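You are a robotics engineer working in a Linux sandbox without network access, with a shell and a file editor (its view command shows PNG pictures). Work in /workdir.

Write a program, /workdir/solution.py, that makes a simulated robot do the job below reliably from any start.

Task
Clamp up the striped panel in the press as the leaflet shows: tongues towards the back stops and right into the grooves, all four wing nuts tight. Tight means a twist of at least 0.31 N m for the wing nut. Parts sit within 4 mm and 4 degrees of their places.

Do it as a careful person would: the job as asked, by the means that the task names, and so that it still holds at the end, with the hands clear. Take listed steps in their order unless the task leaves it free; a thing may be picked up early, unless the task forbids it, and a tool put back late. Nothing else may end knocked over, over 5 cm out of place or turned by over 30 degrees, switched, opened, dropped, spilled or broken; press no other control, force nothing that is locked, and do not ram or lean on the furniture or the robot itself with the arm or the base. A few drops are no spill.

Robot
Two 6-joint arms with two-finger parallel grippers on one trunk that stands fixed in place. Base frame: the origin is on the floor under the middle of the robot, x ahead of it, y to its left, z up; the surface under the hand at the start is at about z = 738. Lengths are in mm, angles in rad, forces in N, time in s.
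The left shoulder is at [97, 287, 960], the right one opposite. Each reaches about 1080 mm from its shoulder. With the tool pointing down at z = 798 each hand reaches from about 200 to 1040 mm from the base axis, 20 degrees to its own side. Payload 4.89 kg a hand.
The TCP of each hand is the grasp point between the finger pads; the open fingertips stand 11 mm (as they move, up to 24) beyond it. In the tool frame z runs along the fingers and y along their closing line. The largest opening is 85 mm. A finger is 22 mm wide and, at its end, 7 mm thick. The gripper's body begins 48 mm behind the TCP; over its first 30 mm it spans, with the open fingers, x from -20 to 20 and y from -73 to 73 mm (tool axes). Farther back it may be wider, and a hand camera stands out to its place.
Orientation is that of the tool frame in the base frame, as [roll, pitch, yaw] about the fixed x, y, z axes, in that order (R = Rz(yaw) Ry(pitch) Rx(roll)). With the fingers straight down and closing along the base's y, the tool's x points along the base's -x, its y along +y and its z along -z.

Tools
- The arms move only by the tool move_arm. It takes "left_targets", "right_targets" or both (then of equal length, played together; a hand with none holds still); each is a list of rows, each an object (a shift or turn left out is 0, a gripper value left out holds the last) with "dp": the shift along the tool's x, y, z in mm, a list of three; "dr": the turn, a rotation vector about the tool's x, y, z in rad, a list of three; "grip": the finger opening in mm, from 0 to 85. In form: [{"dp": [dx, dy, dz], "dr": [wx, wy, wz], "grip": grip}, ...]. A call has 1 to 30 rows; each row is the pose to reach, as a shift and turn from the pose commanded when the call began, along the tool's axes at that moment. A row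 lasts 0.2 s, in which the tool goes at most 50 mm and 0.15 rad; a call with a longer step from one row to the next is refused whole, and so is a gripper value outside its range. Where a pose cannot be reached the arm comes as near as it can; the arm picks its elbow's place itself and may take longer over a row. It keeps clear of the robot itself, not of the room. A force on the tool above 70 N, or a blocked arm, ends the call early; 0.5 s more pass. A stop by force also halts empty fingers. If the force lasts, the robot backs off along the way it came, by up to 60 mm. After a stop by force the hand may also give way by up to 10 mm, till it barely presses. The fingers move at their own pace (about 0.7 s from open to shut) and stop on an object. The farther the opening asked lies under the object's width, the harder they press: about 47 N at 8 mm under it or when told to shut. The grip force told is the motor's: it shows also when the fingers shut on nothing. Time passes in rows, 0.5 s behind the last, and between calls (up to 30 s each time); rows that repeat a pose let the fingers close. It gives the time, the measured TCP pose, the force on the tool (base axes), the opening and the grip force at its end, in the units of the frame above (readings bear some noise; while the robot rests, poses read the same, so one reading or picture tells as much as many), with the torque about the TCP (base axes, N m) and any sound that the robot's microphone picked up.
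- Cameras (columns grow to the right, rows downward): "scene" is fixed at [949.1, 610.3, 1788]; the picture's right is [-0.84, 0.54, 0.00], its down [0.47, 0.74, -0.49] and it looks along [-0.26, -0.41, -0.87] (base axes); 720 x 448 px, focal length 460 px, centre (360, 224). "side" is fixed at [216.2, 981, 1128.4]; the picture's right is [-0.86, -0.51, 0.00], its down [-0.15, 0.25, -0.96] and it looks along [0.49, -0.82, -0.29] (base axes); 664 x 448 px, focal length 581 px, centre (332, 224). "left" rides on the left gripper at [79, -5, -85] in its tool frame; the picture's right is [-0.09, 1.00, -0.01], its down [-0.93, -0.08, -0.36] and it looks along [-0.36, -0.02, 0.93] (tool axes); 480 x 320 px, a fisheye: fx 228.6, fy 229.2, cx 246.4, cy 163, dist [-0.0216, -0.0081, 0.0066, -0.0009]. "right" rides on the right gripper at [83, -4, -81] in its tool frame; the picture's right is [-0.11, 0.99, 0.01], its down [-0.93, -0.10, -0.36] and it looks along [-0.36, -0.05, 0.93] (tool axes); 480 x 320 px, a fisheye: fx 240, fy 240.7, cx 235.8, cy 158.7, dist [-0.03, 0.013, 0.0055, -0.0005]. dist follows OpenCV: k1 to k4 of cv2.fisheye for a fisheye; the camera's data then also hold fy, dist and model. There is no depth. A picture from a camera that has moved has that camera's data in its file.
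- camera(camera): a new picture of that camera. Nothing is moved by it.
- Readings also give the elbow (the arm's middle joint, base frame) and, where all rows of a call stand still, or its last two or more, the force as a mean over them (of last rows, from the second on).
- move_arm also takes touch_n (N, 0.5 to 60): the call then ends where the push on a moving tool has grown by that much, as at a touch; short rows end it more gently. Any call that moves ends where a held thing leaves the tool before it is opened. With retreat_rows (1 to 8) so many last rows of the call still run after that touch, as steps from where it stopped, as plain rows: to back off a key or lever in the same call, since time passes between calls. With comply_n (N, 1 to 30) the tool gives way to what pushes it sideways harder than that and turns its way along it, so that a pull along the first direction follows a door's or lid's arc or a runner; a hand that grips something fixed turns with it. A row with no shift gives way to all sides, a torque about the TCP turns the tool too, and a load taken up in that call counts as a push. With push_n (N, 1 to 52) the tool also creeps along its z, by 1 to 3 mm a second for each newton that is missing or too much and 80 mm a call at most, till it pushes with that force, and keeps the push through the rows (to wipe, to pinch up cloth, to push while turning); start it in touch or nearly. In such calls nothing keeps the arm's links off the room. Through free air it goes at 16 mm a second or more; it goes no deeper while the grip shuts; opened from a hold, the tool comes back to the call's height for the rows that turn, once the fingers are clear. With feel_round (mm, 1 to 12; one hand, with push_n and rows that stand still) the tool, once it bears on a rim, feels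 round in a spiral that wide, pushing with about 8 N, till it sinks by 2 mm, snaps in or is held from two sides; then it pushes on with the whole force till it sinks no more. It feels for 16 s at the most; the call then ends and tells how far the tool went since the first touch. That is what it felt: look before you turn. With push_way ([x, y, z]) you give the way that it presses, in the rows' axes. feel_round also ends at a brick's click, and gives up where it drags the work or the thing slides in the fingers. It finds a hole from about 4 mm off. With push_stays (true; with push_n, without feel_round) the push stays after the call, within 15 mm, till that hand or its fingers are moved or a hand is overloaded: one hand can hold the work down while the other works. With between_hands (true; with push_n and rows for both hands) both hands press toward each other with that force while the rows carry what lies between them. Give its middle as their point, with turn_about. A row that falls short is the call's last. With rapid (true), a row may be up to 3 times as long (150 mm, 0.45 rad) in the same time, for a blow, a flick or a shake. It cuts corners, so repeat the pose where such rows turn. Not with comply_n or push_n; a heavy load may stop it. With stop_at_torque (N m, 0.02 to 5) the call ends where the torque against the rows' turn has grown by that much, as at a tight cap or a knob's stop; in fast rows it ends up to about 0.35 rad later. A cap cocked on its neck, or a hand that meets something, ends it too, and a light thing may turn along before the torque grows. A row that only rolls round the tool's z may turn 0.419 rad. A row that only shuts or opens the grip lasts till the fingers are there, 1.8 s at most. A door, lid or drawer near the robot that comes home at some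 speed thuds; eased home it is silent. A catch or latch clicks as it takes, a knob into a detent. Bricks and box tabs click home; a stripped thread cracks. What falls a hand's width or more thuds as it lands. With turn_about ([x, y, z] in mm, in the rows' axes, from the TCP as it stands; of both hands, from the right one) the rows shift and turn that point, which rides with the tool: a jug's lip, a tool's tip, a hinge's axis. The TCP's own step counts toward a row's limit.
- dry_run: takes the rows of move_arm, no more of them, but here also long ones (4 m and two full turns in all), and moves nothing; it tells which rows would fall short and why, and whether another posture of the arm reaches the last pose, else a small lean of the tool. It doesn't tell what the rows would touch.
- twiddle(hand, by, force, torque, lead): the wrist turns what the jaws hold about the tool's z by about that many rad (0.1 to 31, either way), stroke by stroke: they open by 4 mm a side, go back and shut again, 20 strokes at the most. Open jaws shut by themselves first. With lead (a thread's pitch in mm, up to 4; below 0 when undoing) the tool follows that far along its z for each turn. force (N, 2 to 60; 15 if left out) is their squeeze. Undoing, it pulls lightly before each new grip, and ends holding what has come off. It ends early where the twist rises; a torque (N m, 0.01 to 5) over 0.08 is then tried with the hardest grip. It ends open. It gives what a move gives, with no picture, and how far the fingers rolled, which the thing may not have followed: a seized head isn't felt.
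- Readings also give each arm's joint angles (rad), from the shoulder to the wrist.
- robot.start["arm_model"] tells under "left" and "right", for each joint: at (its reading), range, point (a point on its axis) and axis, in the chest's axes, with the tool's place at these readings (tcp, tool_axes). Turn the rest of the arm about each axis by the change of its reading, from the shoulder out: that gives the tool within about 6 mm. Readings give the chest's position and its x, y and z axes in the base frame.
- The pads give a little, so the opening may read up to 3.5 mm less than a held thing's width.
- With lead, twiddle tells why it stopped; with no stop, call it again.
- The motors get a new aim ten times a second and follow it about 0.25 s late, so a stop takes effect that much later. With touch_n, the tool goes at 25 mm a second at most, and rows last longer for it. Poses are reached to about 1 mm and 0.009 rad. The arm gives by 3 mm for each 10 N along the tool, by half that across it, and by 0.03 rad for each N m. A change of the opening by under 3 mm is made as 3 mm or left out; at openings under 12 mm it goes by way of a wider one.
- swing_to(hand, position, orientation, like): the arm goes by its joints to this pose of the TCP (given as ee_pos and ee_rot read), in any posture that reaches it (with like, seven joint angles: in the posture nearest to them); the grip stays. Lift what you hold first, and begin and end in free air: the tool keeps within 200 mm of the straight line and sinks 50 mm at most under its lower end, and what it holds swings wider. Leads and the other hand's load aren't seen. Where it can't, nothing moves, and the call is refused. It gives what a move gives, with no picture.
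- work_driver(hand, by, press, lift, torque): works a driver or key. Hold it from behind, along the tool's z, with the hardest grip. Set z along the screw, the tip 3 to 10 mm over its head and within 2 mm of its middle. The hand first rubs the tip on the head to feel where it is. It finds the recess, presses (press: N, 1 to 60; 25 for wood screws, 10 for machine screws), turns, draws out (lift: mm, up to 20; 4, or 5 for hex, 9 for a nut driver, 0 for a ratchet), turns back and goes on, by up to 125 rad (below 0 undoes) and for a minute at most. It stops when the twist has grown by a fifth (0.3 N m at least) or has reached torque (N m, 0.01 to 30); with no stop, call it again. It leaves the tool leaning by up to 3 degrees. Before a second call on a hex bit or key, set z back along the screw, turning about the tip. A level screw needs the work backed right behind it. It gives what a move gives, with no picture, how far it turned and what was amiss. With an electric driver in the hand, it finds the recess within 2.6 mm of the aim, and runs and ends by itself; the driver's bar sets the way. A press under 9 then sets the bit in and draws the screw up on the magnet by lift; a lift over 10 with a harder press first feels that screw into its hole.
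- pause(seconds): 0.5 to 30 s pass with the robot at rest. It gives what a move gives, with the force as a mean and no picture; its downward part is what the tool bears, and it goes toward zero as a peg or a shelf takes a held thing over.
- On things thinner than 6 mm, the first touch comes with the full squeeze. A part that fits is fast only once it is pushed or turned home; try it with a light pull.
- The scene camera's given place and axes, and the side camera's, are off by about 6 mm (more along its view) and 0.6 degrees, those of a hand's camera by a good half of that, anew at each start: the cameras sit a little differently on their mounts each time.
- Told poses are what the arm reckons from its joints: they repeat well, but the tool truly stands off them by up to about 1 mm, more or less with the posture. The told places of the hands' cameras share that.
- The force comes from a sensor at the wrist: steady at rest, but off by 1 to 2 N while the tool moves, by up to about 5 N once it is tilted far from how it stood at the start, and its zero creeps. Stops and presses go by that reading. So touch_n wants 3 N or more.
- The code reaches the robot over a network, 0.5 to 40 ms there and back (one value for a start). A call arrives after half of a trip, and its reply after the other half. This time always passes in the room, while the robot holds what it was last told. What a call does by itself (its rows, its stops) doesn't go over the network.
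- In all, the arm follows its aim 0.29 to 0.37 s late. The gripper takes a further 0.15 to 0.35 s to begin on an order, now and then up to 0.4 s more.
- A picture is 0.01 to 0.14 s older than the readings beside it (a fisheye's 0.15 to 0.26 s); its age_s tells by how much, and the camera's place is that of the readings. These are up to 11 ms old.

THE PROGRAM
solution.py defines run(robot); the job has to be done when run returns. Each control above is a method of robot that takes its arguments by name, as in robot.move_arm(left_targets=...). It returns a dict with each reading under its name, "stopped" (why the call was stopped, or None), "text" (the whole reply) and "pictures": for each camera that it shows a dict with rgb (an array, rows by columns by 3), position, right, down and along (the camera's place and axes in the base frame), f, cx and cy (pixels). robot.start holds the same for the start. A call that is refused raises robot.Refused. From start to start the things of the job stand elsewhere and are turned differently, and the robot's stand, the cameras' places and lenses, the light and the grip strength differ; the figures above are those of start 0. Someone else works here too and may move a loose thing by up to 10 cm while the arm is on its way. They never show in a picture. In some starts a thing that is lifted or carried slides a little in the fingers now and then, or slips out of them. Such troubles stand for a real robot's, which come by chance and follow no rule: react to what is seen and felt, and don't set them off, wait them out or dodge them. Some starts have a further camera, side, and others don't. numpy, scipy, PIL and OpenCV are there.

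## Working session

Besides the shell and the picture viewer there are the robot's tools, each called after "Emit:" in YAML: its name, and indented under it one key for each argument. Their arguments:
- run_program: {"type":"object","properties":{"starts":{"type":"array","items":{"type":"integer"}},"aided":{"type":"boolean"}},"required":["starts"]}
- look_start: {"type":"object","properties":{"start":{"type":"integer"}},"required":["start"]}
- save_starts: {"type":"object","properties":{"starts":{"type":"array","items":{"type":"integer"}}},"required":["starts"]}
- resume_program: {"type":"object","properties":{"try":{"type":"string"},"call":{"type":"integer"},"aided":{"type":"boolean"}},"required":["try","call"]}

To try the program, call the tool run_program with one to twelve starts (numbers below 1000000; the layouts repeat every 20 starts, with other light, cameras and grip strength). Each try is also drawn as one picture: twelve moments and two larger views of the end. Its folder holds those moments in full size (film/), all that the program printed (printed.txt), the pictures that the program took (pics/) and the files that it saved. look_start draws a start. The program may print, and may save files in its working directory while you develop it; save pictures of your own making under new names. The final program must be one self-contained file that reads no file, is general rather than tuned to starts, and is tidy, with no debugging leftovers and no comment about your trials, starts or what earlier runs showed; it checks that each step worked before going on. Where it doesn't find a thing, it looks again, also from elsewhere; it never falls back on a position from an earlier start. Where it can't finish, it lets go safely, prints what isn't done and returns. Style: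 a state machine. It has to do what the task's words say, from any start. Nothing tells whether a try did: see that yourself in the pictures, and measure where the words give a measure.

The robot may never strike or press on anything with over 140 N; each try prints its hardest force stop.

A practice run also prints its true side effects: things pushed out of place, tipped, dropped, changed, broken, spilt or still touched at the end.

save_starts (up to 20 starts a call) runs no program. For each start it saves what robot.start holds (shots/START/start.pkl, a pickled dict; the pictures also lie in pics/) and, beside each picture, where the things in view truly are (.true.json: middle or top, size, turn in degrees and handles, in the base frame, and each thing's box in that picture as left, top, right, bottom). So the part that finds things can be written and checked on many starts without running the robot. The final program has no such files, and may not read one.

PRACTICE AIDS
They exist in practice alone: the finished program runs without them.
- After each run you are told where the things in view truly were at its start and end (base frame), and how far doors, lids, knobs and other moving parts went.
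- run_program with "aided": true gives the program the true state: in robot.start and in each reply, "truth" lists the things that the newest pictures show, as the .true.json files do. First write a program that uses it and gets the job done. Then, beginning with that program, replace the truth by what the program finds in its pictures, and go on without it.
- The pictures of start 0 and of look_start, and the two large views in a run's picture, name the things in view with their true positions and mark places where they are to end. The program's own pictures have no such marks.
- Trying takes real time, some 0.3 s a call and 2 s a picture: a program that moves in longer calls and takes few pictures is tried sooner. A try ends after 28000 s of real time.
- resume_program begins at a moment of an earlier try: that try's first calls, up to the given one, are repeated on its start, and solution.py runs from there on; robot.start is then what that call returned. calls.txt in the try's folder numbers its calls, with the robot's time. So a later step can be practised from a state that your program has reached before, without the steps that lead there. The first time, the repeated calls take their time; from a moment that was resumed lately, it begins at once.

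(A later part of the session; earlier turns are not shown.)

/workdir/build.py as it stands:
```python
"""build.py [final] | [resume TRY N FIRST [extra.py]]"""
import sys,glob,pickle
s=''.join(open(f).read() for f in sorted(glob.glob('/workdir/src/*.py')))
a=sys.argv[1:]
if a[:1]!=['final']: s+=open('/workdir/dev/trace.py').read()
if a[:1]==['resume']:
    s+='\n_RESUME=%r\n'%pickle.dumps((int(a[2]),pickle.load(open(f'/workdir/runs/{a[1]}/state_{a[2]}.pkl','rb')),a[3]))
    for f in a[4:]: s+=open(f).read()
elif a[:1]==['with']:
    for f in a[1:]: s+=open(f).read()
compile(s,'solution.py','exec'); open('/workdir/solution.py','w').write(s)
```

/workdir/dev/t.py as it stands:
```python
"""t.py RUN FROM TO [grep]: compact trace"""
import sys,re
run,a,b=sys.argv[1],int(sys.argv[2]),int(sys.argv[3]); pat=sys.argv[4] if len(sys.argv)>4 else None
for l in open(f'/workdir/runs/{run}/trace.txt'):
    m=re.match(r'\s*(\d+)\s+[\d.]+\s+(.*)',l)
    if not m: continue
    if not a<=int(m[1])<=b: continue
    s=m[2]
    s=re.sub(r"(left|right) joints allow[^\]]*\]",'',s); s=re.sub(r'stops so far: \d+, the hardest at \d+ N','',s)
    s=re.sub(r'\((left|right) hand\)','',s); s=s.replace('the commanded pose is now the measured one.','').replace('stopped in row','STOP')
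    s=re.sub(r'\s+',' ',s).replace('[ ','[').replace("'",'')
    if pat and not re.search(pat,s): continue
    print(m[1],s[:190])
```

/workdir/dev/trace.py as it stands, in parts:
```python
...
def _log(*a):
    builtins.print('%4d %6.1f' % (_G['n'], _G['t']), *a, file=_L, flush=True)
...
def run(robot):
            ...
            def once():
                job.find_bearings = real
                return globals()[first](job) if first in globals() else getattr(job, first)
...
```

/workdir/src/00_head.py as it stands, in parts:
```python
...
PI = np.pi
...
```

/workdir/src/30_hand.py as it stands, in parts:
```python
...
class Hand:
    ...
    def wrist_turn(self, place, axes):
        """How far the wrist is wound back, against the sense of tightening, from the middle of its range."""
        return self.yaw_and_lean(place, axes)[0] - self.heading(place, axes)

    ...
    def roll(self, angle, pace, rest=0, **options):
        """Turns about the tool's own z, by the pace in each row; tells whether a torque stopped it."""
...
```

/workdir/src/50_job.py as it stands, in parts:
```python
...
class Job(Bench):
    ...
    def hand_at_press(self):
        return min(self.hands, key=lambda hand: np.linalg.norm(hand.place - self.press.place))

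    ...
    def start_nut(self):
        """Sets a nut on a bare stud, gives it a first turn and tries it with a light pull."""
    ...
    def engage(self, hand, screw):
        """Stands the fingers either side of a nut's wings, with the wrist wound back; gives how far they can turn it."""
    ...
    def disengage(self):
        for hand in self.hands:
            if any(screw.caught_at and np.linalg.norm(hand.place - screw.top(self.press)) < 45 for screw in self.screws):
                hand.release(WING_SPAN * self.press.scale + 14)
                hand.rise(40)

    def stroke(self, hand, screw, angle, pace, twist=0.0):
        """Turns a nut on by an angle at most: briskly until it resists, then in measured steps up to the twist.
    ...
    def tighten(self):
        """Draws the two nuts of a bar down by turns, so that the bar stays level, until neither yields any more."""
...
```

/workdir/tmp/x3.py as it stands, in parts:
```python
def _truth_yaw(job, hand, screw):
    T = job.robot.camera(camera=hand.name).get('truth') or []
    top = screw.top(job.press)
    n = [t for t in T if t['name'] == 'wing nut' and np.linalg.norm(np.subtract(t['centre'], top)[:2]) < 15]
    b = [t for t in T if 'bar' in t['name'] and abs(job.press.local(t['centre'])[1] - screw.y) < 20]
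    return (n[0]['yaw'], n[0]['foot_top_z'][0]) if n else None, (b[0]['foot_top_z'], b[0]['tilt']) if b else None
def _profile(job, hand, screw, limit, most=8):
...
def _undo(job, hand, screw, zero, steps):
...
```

```bash
cd /workdir && sed -i 's/                job.find_bearings = real/                del job.find_bearings/; /real = job.find_bearings/d' dev/trace.py && sed '/^def exp/,$d' tmp/x3.py > tmp/x4.py && cat >> tmp/x4.py <<'E'
def exp(job):
    job.FREE_RUN = 7 * PI
    job.screws = [job.screws[3], job.screws[2], job.screws[1]]
    for screw, limit in zip(job.screws, (0.6, 1.2, 3.0)):
        while not screw.caught_at: job.start_nut()
        hand = job.hand_at_press()
        for k in range(40):
            job.stroke(hand, screw, PI if k < 8 else PI / 3, 0.35 if k < 8 else 0.1)
            _log('MARK', screw.name, round(screw.turned / PI, 2), _truth_yaw(job, hand, screw)[0])
            if screw.twist: break
        z = _profile(job, hand, screw, limit, 0)
        _undo(job, hand, screw, z, 12)
        job.disengage()
    return job.withdraw
E
N=$(grep "STATE sort_staves" runs/020_start92/trace.txt | head -1 | awk '{print $1}'); python3 build.py resume 020_start92 $N exp tmp/x4.py; echo $N
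```

```text
47
```

Emit:
resume_program:
  try: "020_start92"
  call: 47
  aided: true

```text
start 92: the program ran to its end; ended at 743 s after 506 calls; force stops 0; side effects: pp nut1 was turned back after it was tightened; picture: runs/022_start92/film.png
truly, at the start (base frame, mm): grooved pine stave middle [565.0, 374.0, 758.0], turned -166.0 degrees; walnut stave middle [606.0, 525.0, 758.0], turned -5.0 degrees; middle pine stave middle [693.0, 297.0, 758.0], turned 5.0 degrees; walnut stave middle [550.0, -130.0, 758.0], turned 174.0 degrees; tongued pine stave middle [696.0, -58.0, 758.0], turned -172.0 degrees; red clamp bar middle [673.0, 458.0, 759.0], turned 179.0 degrees; red clamp bar middle [555.0, 631.0, 759.0], turned -173.0 degrees; wing nut middle [508.0, -231.0, 760.0], turned -41.0 degrees; wing nut middle [584.0, -218.0, 760.0], turned 21.0 degrees; wing nut middle [562.0, -310.0, 760.0], turned -109.0 degrees; wing nut middle [626.0, -292.0, 760.0], turned 9.0 degrees
truly, at the end (base frame, mm): grooved pine stave middle [565.0, 374.0, 758.0], turned -166.0 degrees; walnut stave middle [606.0, 525.0, 758.0], turned -5.0 degrees; middle pine stave middle [693.0, 297.0, 758.0], turned 5.0 degrees; walnut stave middle [550.0, -130.0, 758.0], turned 174.0 degrees; tongued pine stave middle [696.0, -58.0, 758.0], turned -172.0 degrees; red clamp bar middle [673.0, 458.0, 759.0], turned 179.0 degrees; red clamp bar middle [555.0, 631.0, 759.0], turned -173.0 degrees; wing nut middle [538.0, 17.0, 840.0], turned -109.0 degrees; wing nut middle [770.0, 22.0, 840.0], turned 67.0 degrees; wing nut middle [534.0, 182.0, 840.0], turned -98.0 degrees; wing nut middle [626.0, -292.0, 760.0], turned 9.0 degrees
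[553] Not done: only 0 of 5 staves are home, only 0 of 2 bars are laid, only
```

```bash
cd /workdir && R=$(ls runs | tail -1); grep "MARK\|Error\|PRINT\|crack\|sound\| lower" runs/$R/trace.txt | cut -c13-110 | sed 's/front left/fl/;s/back left/bl/;s/front right/fr/;s/back right/br/;s/MARK //;s/\.0,/,/;s/\.0)/)/' | paste - - - 
```

```text
lower -4.97	fr 1.0 (0, 834)	fr 2.0 (-180, 833)
fr 3.01 (-1, 833)	fr 4.01 (178, 832)	fr 5.01 (-2, 831)
fr 6.01 (177, 831)	fr 7.01 (-2, 830)	fr 8.01 (178, 830)
fr 8.34 (122, 829)	fr 8.68 (57, 829)	fr 9.01 (-1, 829)
fr 9.34 (-57, 829)	fr 9.68 (-122, 828)	fr 9.94 (-167, 828)
first resistance fr 9.94 ((-167, 828), None)	fr 9.91 T 0.01 gap 24.5 (-167, 828)	fr 9.95 T 0.02 gap 24.5 (-167, 828)
fr 9.98 T 0.22 gap 25.2 (-170, 828)	fr 10.01 T 0.30 gap 25.2 (-175, 828)	fr 10.04 T 0.32 gap 25.2 (179, 828)
fr 10.06 T 1.42 gap 26.5 (177, 828)	undo 10.09 T 0.00 gap 24.5 (177, 828)	undo 10.07 T 0.00 gap 24.5 (177, 828)
undo 10.04 T 0.01 gap 24.5 (177, 828)	undo 10.02 T 0.00 gap 24.5 (177, 828)	undo 9.99 T -0.29 gap 25.2 (178, 828)
undo 9.97 T -0.32 gap 25.2 (-178, 828)	undo 9.94 T -0.28 gap 25.2 (-173, 828)	undo 9.92 T -0.19 gap 25.2 (-168, 828)
undo 9.89 T -0.15 gap 25.2 (-163, 828)	undo 9.79 T -0.04 gap 24.5 (-145, 828)	undo 9.70 T -0.03 gap 24.5 (-128, 828)
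undo 9.60 T -0.02 gap 24.5 (-110, 829)	lower -3.59	br 1.0 (176, 834)
br 2.0 (-4, 833)	br 3.0 (176, 833)	br 4.0 (-4, 832)
br 5.0 (176, 832)	br 6.0 (-4, 831)	br 7.0 (175, 830)
br 8.0 (-5, 830)	br 8.33 (-67, 829)	br 8.67 (-127, 829)
br 9.0 (176, 829)	br 9.33 (112, 829)	br 9.67 (55, 829)
br 9.91 (8, 828)	first resistance br 9.91 ((8, 828), None)	br 9.88 T -0.01 gap 24.0 (8, 828)
br 9.92 T 0.02 gap 24.5 (8, 828)	br 9.95 T 0.20 gap 24.8 (7, 828)	br 9.97 T 0.30 gap 25.2 (2, 828)
br 10.01 T 0.33 gap 25.2 (-4, 828)	br 10.03 T 1.46 gap 26.5 (-5, 828)	undo 10.06 T 0.00 gap 24.5 (-5, 828)
undo 10.03 T 0.01 gap 24.5 (-5, 828)	undo 10.01 T 0.00 gap 24.5 (-5, 828)	undo 9.99 T -0.04 gap 24.5 (-5, 828)
undo 9.96 T -0.28 gap 25.2 (-5, 828)	undo 9.94 T -0.33 gap 25.2 (-1, 828)	undo 9.91 T -0.28 gap 25.2 (4, 828)
undo 9.89 T -0.22 gap 25.2 (9, 828)	undo 9.86 T -0.16 gap 25.2 (14, 828)	undo 9.76 T -0.03 gap 24.5 (32, 828)
undo 9.67 T -0.02 gap 24.5 (49, 828)	undo 9.57 T -0.03 gap 24.5 (67, 829)	lower -1.08
fl 1.0 (15, 834)	fl 2.0 (-165, 833)	fl 3.0 (15, 833)
fl 4.0 (-165, 832)	fl 5.0 (14, 831)	fl 6.0 (-166, 831)
fl 7.0 (14, 830)	fl 8.0 (-166, 830)	fl 8.34 (134, 829)
fl 8.67 (74, 829)	fl 9.01 (14, 829)	fl 9.34 (-46, 829)
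fl 9.67 (-105, 828)	fl 9.87 (-144, 828)	first resistance fl 9.87 ((-144, 828), None)
fl 9.85 T 0.00 gap 23.5 (-144, 828)	fl 9.88 T 0.02 gap 23.5 (-144, 828)	fl 9.91 T 0.23 gap 24.5 (-147, 828)
fl 9.94 T 0.33 gap 24.5 (-153, 828)	fl 9.97 T 0.35 gap 24.5 (-158, 828)	fl 9.99 T 1.47 gap 25.5 (-160, 828)
fl 10.01 T 2.81 gap 28.0 (-160, 828)	fl 10.02 T 4.49 gap 29.5 (-160, 828)	undo 10.05 T 0.00 gap 24.0 (-160, 828)
undo 10.03 T 0.03 gap 24.0 (-160, 828)	undo 10.00 T 0.01 gap 24.0 (-160, 828)	undo 9.97 T 0.00 gap 24.0 (-160, 828)
undo 9.95 T 0.02 gap 24.0 (-160, 828)	undo 9.92 T 0.02 gap 24.0 (-160, 828)	undo 9.90 T -0.14 gap 24.5 (-160, 828)
undo 9.88 T -0.31 gap 24.8 (-156, 828)	undo 9.85 T -0.30 gap 24.8 (-152, 828)	undo 9.75 T -0.05 gap 24.5 (-133, 828)
undo 9.66 T -0.02 gap 24.0 (-115, 828)	undo 9.56 T -0.02 gap 24.0 (-98, 828)	PRINT Not done: only 0 of 5 staves are home, only 0 of 2 bars are laid, only 0 of 3 nuts are tight
```

```bash
cd /workdir
sed '/^def exp/,$d' tmp/x3.py > tmp/x5.py && cat >> tmp/x5.py <<'E'
def _adv(job, hand, screw, to, limit):
    room = job.engage(hand, screw); zero = hand.torque[2]; start = hand.aim_axes
    hand.roll(0.6, 0.3); out = []
    while True:
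        hand.roll(0.1, 0.13, rest=2)
        a = hand.wrist_turn(hand.place, start) - hand.wrist_turn(hand.place, hand.axes) - job.BACKLASH
        t = hand.torque[2] - zero; out.append('%.2f' % t + ('g%.1f' % hand.gap if hand.gap > 25.6 else ''))
        if t > limit or a > room - 0.2 or screw.turned + a > to * PI: break
    screw.turned += a; screw.yaw -= a
    _log('MARK', screw.name, '%.2f' % (screw.turned / PI), _truth_yaw(job, hand, screw), ' '.join(out))
    return t > limit
def exp(job):
    bl, fl, br, fr = job.screws
    hand = job.left
    for k in range(2):
        for s in (fl, bl): job.stroke(hand, s, PI, 0.3)
    todo = [fl, bl]
    for to in np.arange(9.4, 13, 0.3):
        for s in list(todo):
            if _adv(job, hand, s, to, 2.2): todo.remove(s)
    for s in (fl, bl): _adv(job, hand, s, 15, 2.2)
    job.disengage(); fl.tight = bl.tight = True
    job.check_panel = lambda: None
    type(job).tighten.__wrapped__(job); del job.check_panel
    for h, s in ((job.right, fr), (job.right, br), (hand, fl), (hand, bl)):
        job.engage(h, s); h.roll(0.68, 0.3); _undo(job, h, s, 0, 14); job.disengage()
    return job.withdraw
E
python3 build.py resume 020_start92 585 exp tmp/x5.py
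```

```text
(no output)
```

Emit:
resume_program:
  try: "020_start92"
  call: 585
  aided: true

```text
start 92: the program ran to its end; ended at 1961 s after 594 calls; force stops 0; side effects: pp nut3 was turned back after it was tightened; picture: runs/023_start92/film.png
truly, at the start (base frame, mm): grooved pine stave middle [565.0, 374.0, 758.0], turned -166.0 degrees; walnut stave middle [606.0, 525.0, 758.0], turned -5.0 degrees; middle pine stave middle [693.0, 297.0, 758.0], turned 5.0 degrees; walnut stave middle [550.0, -130.0, 758.0], turned 174.0 degrees; tongued pine stave middle [696.0, -58.0, 758.0], turned -172.0 degrees; red clamp bar middle [673.0, 458.0, 759.0], turned 179.0 degrees; red clamp bar middle [555.0, 631.0, 759.0], turned -173.0 degrees; wing nut middle [508.0, -231.0, 760.0], turned -41.0 degrees; wing nut middle [584.0, -218.0, 760.0], turned 21.0 degrees; wing nut middle [562.0, -310.0, 760.0], turned -109.0 degrees; wing nut middle [626.0, -292.0, 760.0], turned 9.0 degrees
truly, at the end (base frame, mm): grooved pine stave middle [724.0, 102.0, 795.0], turned -89.0 degrees; walnut stave middle [627.0, 101.0, 795.0], turned -89.0 degrees; middle pine stave middle [660.0, 101.0, 795.0], turned -89.0 degrees; walnut stave middle [693.0, 101.0, 795.0], turned -89.0 degrees; tongued pine stave middle [594.0, 100.0, 795.0], turned -89.0 degrees; red clamp bar middle [650.0, 184.0, 817.0], turned -179.0 degrees; red clamp bar middle [654.0, 20.0, 817.0], turned -178.0 degrees; wing nut middle [767.0, 187.0, 840.0], turned -69.0 degrees; wing nut middle [534.0, 182.0, 840.0], turned -113.0 degrees; wing nut middle [770.0, 22.0, 840.0], turned -96.0 degrees; wing nut middle [538.0, 17.0, 840.0], turned -18.0 degrees
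[1179] Not done: only 0 of 5 staves are home.
```

```bash
cd /workdir && R=$(ls runs | tail -1); grep "MARK\|Error\|PRINT\|crack\|sound\| stroke" runs/$R/trace.txt | grep -v undo | cut -c13-210 | sed 's/front left/fl/;s/back left/bl/;s/front right/fr/;s/back right/br/;s/MARK //;s/\.0,/,/g;s/\.0)/)/g'; grep "undo" runs/$R/trace.txt | awk '{printf "%s%s ", $7,$10}' | sed 's/\.0,/)/g'
```

```text
stroke fl adv 3.10 half turns 7.99 twist 0.00
stroke bl adv 2.17 half turns 7.69 twist 0.00
stroke fl adv 3.14 half turns 8.99 twist 0.00
stroke bl adv 3.14 half turns 8.69 twist 0.00
fl 9.41 ((150, 829), ([806, 828.0], 0)) 0.01 0.03 0.02 -0.01 0.01 -0.03 0.01 0.02 0.01 0.00 0.01 0.02 0.01 0.01
bl 9.43 ((96, 829), ([806, 828.0], 0)) 0.02 0.04 0.05 0.04 0.03 0.04 0.05 0.03 0.03 0.04 0.05 0.04 0.04 0.05 0.05 0.04 0.03 0.04 0.05 0.04 0.03 0.04 0.04 0.03
fl 9.73 ((90, 829), ([806, 828.0], 0)) 0.03 0.04 0.03 0.05 0.04 0.04 0.04 0.03 0.03 0.01 0.04
bl 9.72 ((45, 829), ([806, 828.0], 0)) 0.01 0.03 0.04 0.04 0.04 0.03 0.02 0.03 0.03 0.04
fl 10.02 ((38, 829), ([806, 828.0], 0)) 0.01 0.03 0.00 0.02 0.02 -0.02 0.01 0.01 0.01 -0.01
bl 10.01 ((-8, 829), ([806, 828.0], 0)) 0.02 0.02 0.02 0.03 0.03 0.03 0.02 0.02 0.02 0.03
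fl 10.32 ((-13, 828), ([806, 828.0], 0)) 0.02 0.04 -0.02 -0.01 0.00 0.01 0.02 0.01 0.01 0.01
bl 10.30 ((-60, 828), ([806, 828.0], 0)) 0.04 0.03 0.04 0.03 0.03 0.03 0.05 0.05 0.05 0.05
fl 10.61 ((-66, 828), ([805, 828.0], 0)) 0.02 0.04 0.05 0.05 0.05 0.06 0.10 0.09 0.10 0.11
bl 10.62 ((-115, 828), ([806, 828.0], 0)) 0.05 0.06 0.07 0.09 0.13 0.20 0.29 0.39 0.47 0.61 0.68
fl 10.92 ((-121, 828), ([805, 828.0], 0)) 0.21 0.31 0.38 0.42 0.42 0.43 0.45 0.50 0.53 0.56 0.57
bl 10.89 ((-159, 828), ([805, 828.0], 0)) 0.36 0.99g26.5 1.04g26.5 1.51g26.8 1.57g27.5 1.74g28.0 1.76g28.5 1.94g28.5 1.93g28.8 2.21g29.2
fl 11.21 ((-170, 828), ([805, 828.0], 0)) 0.42 0.97 1.03g26.0 0.83g26.0 1.03g26.0 1.08g26.0 1.05g26.0 1.08g26.0 1.24g26.0 1.23g26.5
fl 11.47 ((146, 828), ([805, 828.0], 0)) 0.81 1.20 1.00g26.0 1.12g26.5 1.49g26.8 1.51g27.2 1.51g27.5 1.61g28.0 1.50g28.0 2.89g28.8
fl 11.47 ((146, 828), ([805, 828.0], 0)) 2.03g27.2 3.17g30.0
bl 10.93 ((-166, 828), ([805, 828.0], 0)) 1.31g26.5 2.05g28.0 2.77g29.2
stroke br adv 2.14 half turns 7.68 twist 0.00
stroke fr adv 2.17 half turns 7.69 twist 0.00
stroke br adv 3.14 half turns 8.68 twist 0.00
stroke fr adv 3.14 half turns 8.69 twist 0.00
stroke br adv 3.14 half turns 9.68 twist 0.00
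stroke fr adv 3.14 half turns 9.69 twist 0.00
stroke br adv 1.86 half turns 10.27 twist 0.12
stroke fr adv 2.09 half turns 10.36 twist 0.12
stroke fr adv 0.50 half turns 10.52 twist 0.27
stroke br adv 0.06 half turns 10.29 twist 0.45
stroke fr adv 1.17 half turns 10.89 twist 0.54
stroke br adv 0.02 half turns 10.29 twist 0.89
stroke fr adv 0.05 half turns 10.91 twist 0.52
stroke br adv 0.00 half turns 10.29 twist 0.53
PRINT Not done: only 0 of 5 staves are home.
0.01(-128) 0.00(-128) -0.03(-128) -0.22(-128) -0.42(-125) -0.41(-120) -0.41(-116) -0.39(-111) -0.38(-106) -0.32(-89) -0.29(-72) -0.21(-54) -0.16(-36) -0.08(-18) 0.01(151) 0.00(151) -0.04(151) -0.27(151) -0.35(156) -0.26(161) -0.18(165) -0.10(171) -0.05(177) -0.02(-166) -0.03(-150) -0.03(-132) -0.05(-113) -0.04(-96) -0.01(147) -0.01(147) -0.01(147) -0.01(147) -0.05(147) -0.73(147) -1.24(150) -1.38(154) -1.25(159) -1.24(176) -1.13(-166) -1.02(-149) -0.89(-131) -0.87(-114) -0.01(-167) 0.00(-167) 0.00(-167) 0.00(-167) -0.33(-167) -1.02(-166) -1.45(-163) -1.72(-159) -1.57(-155) -1.39(-137) -1.08(-119) -0.71(-100) 0.00(-69) 
```

```bash
cd /workdir && python3 dev/t.py 020_start92 300 480 'STATE|feel_round|touch_n: [34]|lower' | sed 's/push_way: \[[^]]*\]//' | cut -c1-120; sed '/^def exp/,$d' tmp/x5.py > tmp/x6.py && cat >> tmp/x6.py <<'E'
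def exp(job):
    job.misfits = []
    bl, fl, br, fr = job.screws
    job.screws = [fl, fr, bl, br]
    for screw in job.screws:
        while not screw.caught_at: job.start_nut()
        hand = job.hand_at_press(); out = []
        for k in range(9):
            job.stroke(hand, screw, PI, 0.35)
            out.append('%.2f:%s' % (screw.turned / PI, _truth_yaw(job, hand, screw)[0]))
        _log('MARK', *out)
        for to in np.arange(9.5, 13, 0.25):
            if _adv(job, hand, screw, to, 1.2): break
        for k in range(5):
            job.engage(hand, screw); hand.roll(0.68, 0.3); _undo(job, hand, screw, 0, 16)
        job.disengage()
    return job.withdraw
E
N=$(grep "STATE start_nut" runs/020_start92/trace.txt | head -1 | awk '{print $1}'); python3 build.py resume 020_start92 $N exp tmp/x6.py; echo $N
```

```text
303 STATE sort_nuts
309 STATE sort_nuts
315 STATE start_nut
331 . l 7 {touch_n: 3} [116.48 83.06 113.26] F [1. -0.4 0.4] Tz 0.01 gap 19.5 STOP 5 : the force on the tool changed by 
331 lower -0.62
332 . l 2 {push_n: 6, feel_round: 4, } [116.38 83.06 113.26] F [1.2 -0.3 0.4] Tz 0.01 gap 19.5 the left tool went si
333 . l 6 {touch_n: 4} [116.27 82.96 113.76] F [0.1 0.2 -0.1] Tz -0.01 gap 19.5 STOP 4 : the force on the tool changed b
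334 STATE run_down
382 STATE start_nut
400 . r 6 {touch_n: 3} [-116.38 82.06 113.26] F [0.5 0.3 0.7] Tz 0.02 gap 19.5 STOP 4 : the force on the tool changed by
400 lower -1.06
401 . r 2 {push_n: 6, feel_round: 4, } [-116.48 82.06 113.26] F [0.7 -0.4 0.9] Tz 0.01 gap 19.5 the right tool went si
402 . r 6 {touch_n: 4} [-116.48 82.06 113.46] F [0. 0.1 0.2] Tz 0.0 gap 19.5 STOP 4 : the force on the tool changed by a
403 STATE run_down
451 STATE start_nut
466 . r 8 {touch_n: 3} [116.72 -82.08 115.46] F [-0.5 0.2 1.4] Tz 0.03 gap 19.5 STOP 6 : the force on the tool changed b
466 lower -1.07
467 . r 2 {push_n: 6, feel_round: 4, } [116.83 -81.88 115.36] F [-9.5 -5.9 9.7] Tz -0.01 gap 19.5 the right tool went s
468 . r 6 {touch_n: 4} [116.83 -81.88 115.36] F [-3.1 -2.9 1.8] Tz 0.02 gap 19.5 STOP 6 : the force on the tool changed 
469 STATE run_down
315
```

```bash
cd /workdir && ls && wc -l src/*.py && cat tmp/x6.py
```

```text
bak
build.py
dev
pics
runs
shots
solution.py
src
start0
tmp
   25 src/00_head.py
  331 src/10_vision.py
  282 src/20_things.py
  196 src/30_hand.py
   98 src/40_grasps.py
  693 src/50_job.py
 1625 total

def _truth_yaw(job, hand, screw):
    T = job.robot.camera(camera=hand.name).get('truth') or []
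    top = screw.top(job.press)
    n = [t for t in T if t['name'] == 'wing nut' and np.linalg.norm(np.subtract(t['centre'], top)[:2]) < 15]
    b = [t for t in T if 'bar' in t['name'] and abs(job.press.local(t['centre'])[1] - screw.y) < 20]
    return (n[0]['yaw'], n[0]['foot_top_z'][0]) if n else None, (b[0]['foot_top_z'], b[0]['tilt']) if b else None
def _profile(job, hand, screw, limit, most=8):
    for _ in range(most):
        job.stroke(hand, screw, PI, 0.1)
        if screw.twist: break
    _log('MARK first resistance', screw.name, round(screw.turned / PI, 2), _truth_yaw(job, hand, screw))
    room = job.engage(hand, screw); zero = hand.torque[2]; start = hand.aim_axes
    hand.roll(0.5, 0.3); t = 0
    while True:
        hand.roll(0.1, 0.13, rest=2)
        a = hand.wrist_turn(hand.place, start) - hand.wrist_turn(hand.place, hand.axes) - job.BACKLASH
        t = hand.torque[2] - zero
        _log('MARK', screw.name, '%.2f T %.2f gap %.1f' % ((screw.turned + a) / PI, t, hand.gap), _truth_yaw(job, hand, screw)[0])
        if t > limit or a > room - 0.2: break
    screw.turned += a; screw.yaw -= a
    return zero
def _undo(job, hand, screw, zero, steps):
    # wind the wrist forward, then turn back
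    hand.release(58); w = hand.wrist_turn(hand.aim, hand.aim_axes)
    hand.roll(-0.68 + (PI if w + 0.68 - PI > -2.9 else 0), 0.4); hand.move(grip=24, rest=1)
    start = hand.aim_axes; zero = hand.torque[2]; hand.roll(-0.5, 0.3)
    for k in range(steps):
        hand.roll(-0.08 if k < 9 else -0.3, 0.31, rest=2)
        a = hand.wrist_turn(hand.place, start) - hand.wrist_turn(hand.place, hand.axes) + job.BACKLASH
        _log('MARK undo', '%.2f T %.2f gap %.1f' % ((screw.turned + a) / PI, hand.torque[2] - zero, hand.gap), _truth_yaw(job, hand, screw)[0])
        if hand.wrist_turn(hand.aim, hand.aim_axes) > 2.6: break
    screw.turned += a; screw.yaw -= a; screw.twist = 0
def _adv(job, hand, screw, to, limit):
    room = job.engage(hand, screw); zero = hand.torque[2]; start = hand.aim_axes
    hand.roll(0.6, 0.3); out = []
    while True:
        hand.roll(0.1, 0.13, rest=2)
        a = hand.wrist_turn(hand.place, start) - hand.wrist_turn(hand.place, hand.axes) - job.BACKLASH
        t = hand.torque[2] - zero; out.append('%.2f' % t + ('g%.1f' % hand.gap if hand.gap > 25.6 else ''))
        if t > limit or a > room - 0.2 or screw.turned + a > to * PI: break
    screw.turned += a; screw.yaw -= a
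    _log('MARK', screw.name, '%.2f' % (screw.turned / PI), _truth_yaw(job, hand, screw), ' '.join(out))
    return t > limit
def exp(job):
    job.misfits = []
    bl, fl, br, fr = job.screws
    job.screws = [fl, fr, bl, br]
    for screw in job.screws:
        while not screw.caught_at: job.start_nut()
        hand = job.hand_at_press(); out = []
        for k in range(9):
            job.stroke(hand, screw, PI, 0.35)
            out.append('%.2f:%s' % (screw.turned / PI, _truth_yaw(job, hand, screw)[0]))
        _log('MARK', *out)
        for to in np.arange(9.5, 13, 0.25):
            if _adv(job, hand, screw, to, 1.2): break
        for k in range(5):
            job.engage(hand, screw); hand.roll(0.68, 0.3); _undo(job, hand, screw, 0, 16)
        job.disengage()
    return job.withdraw
```

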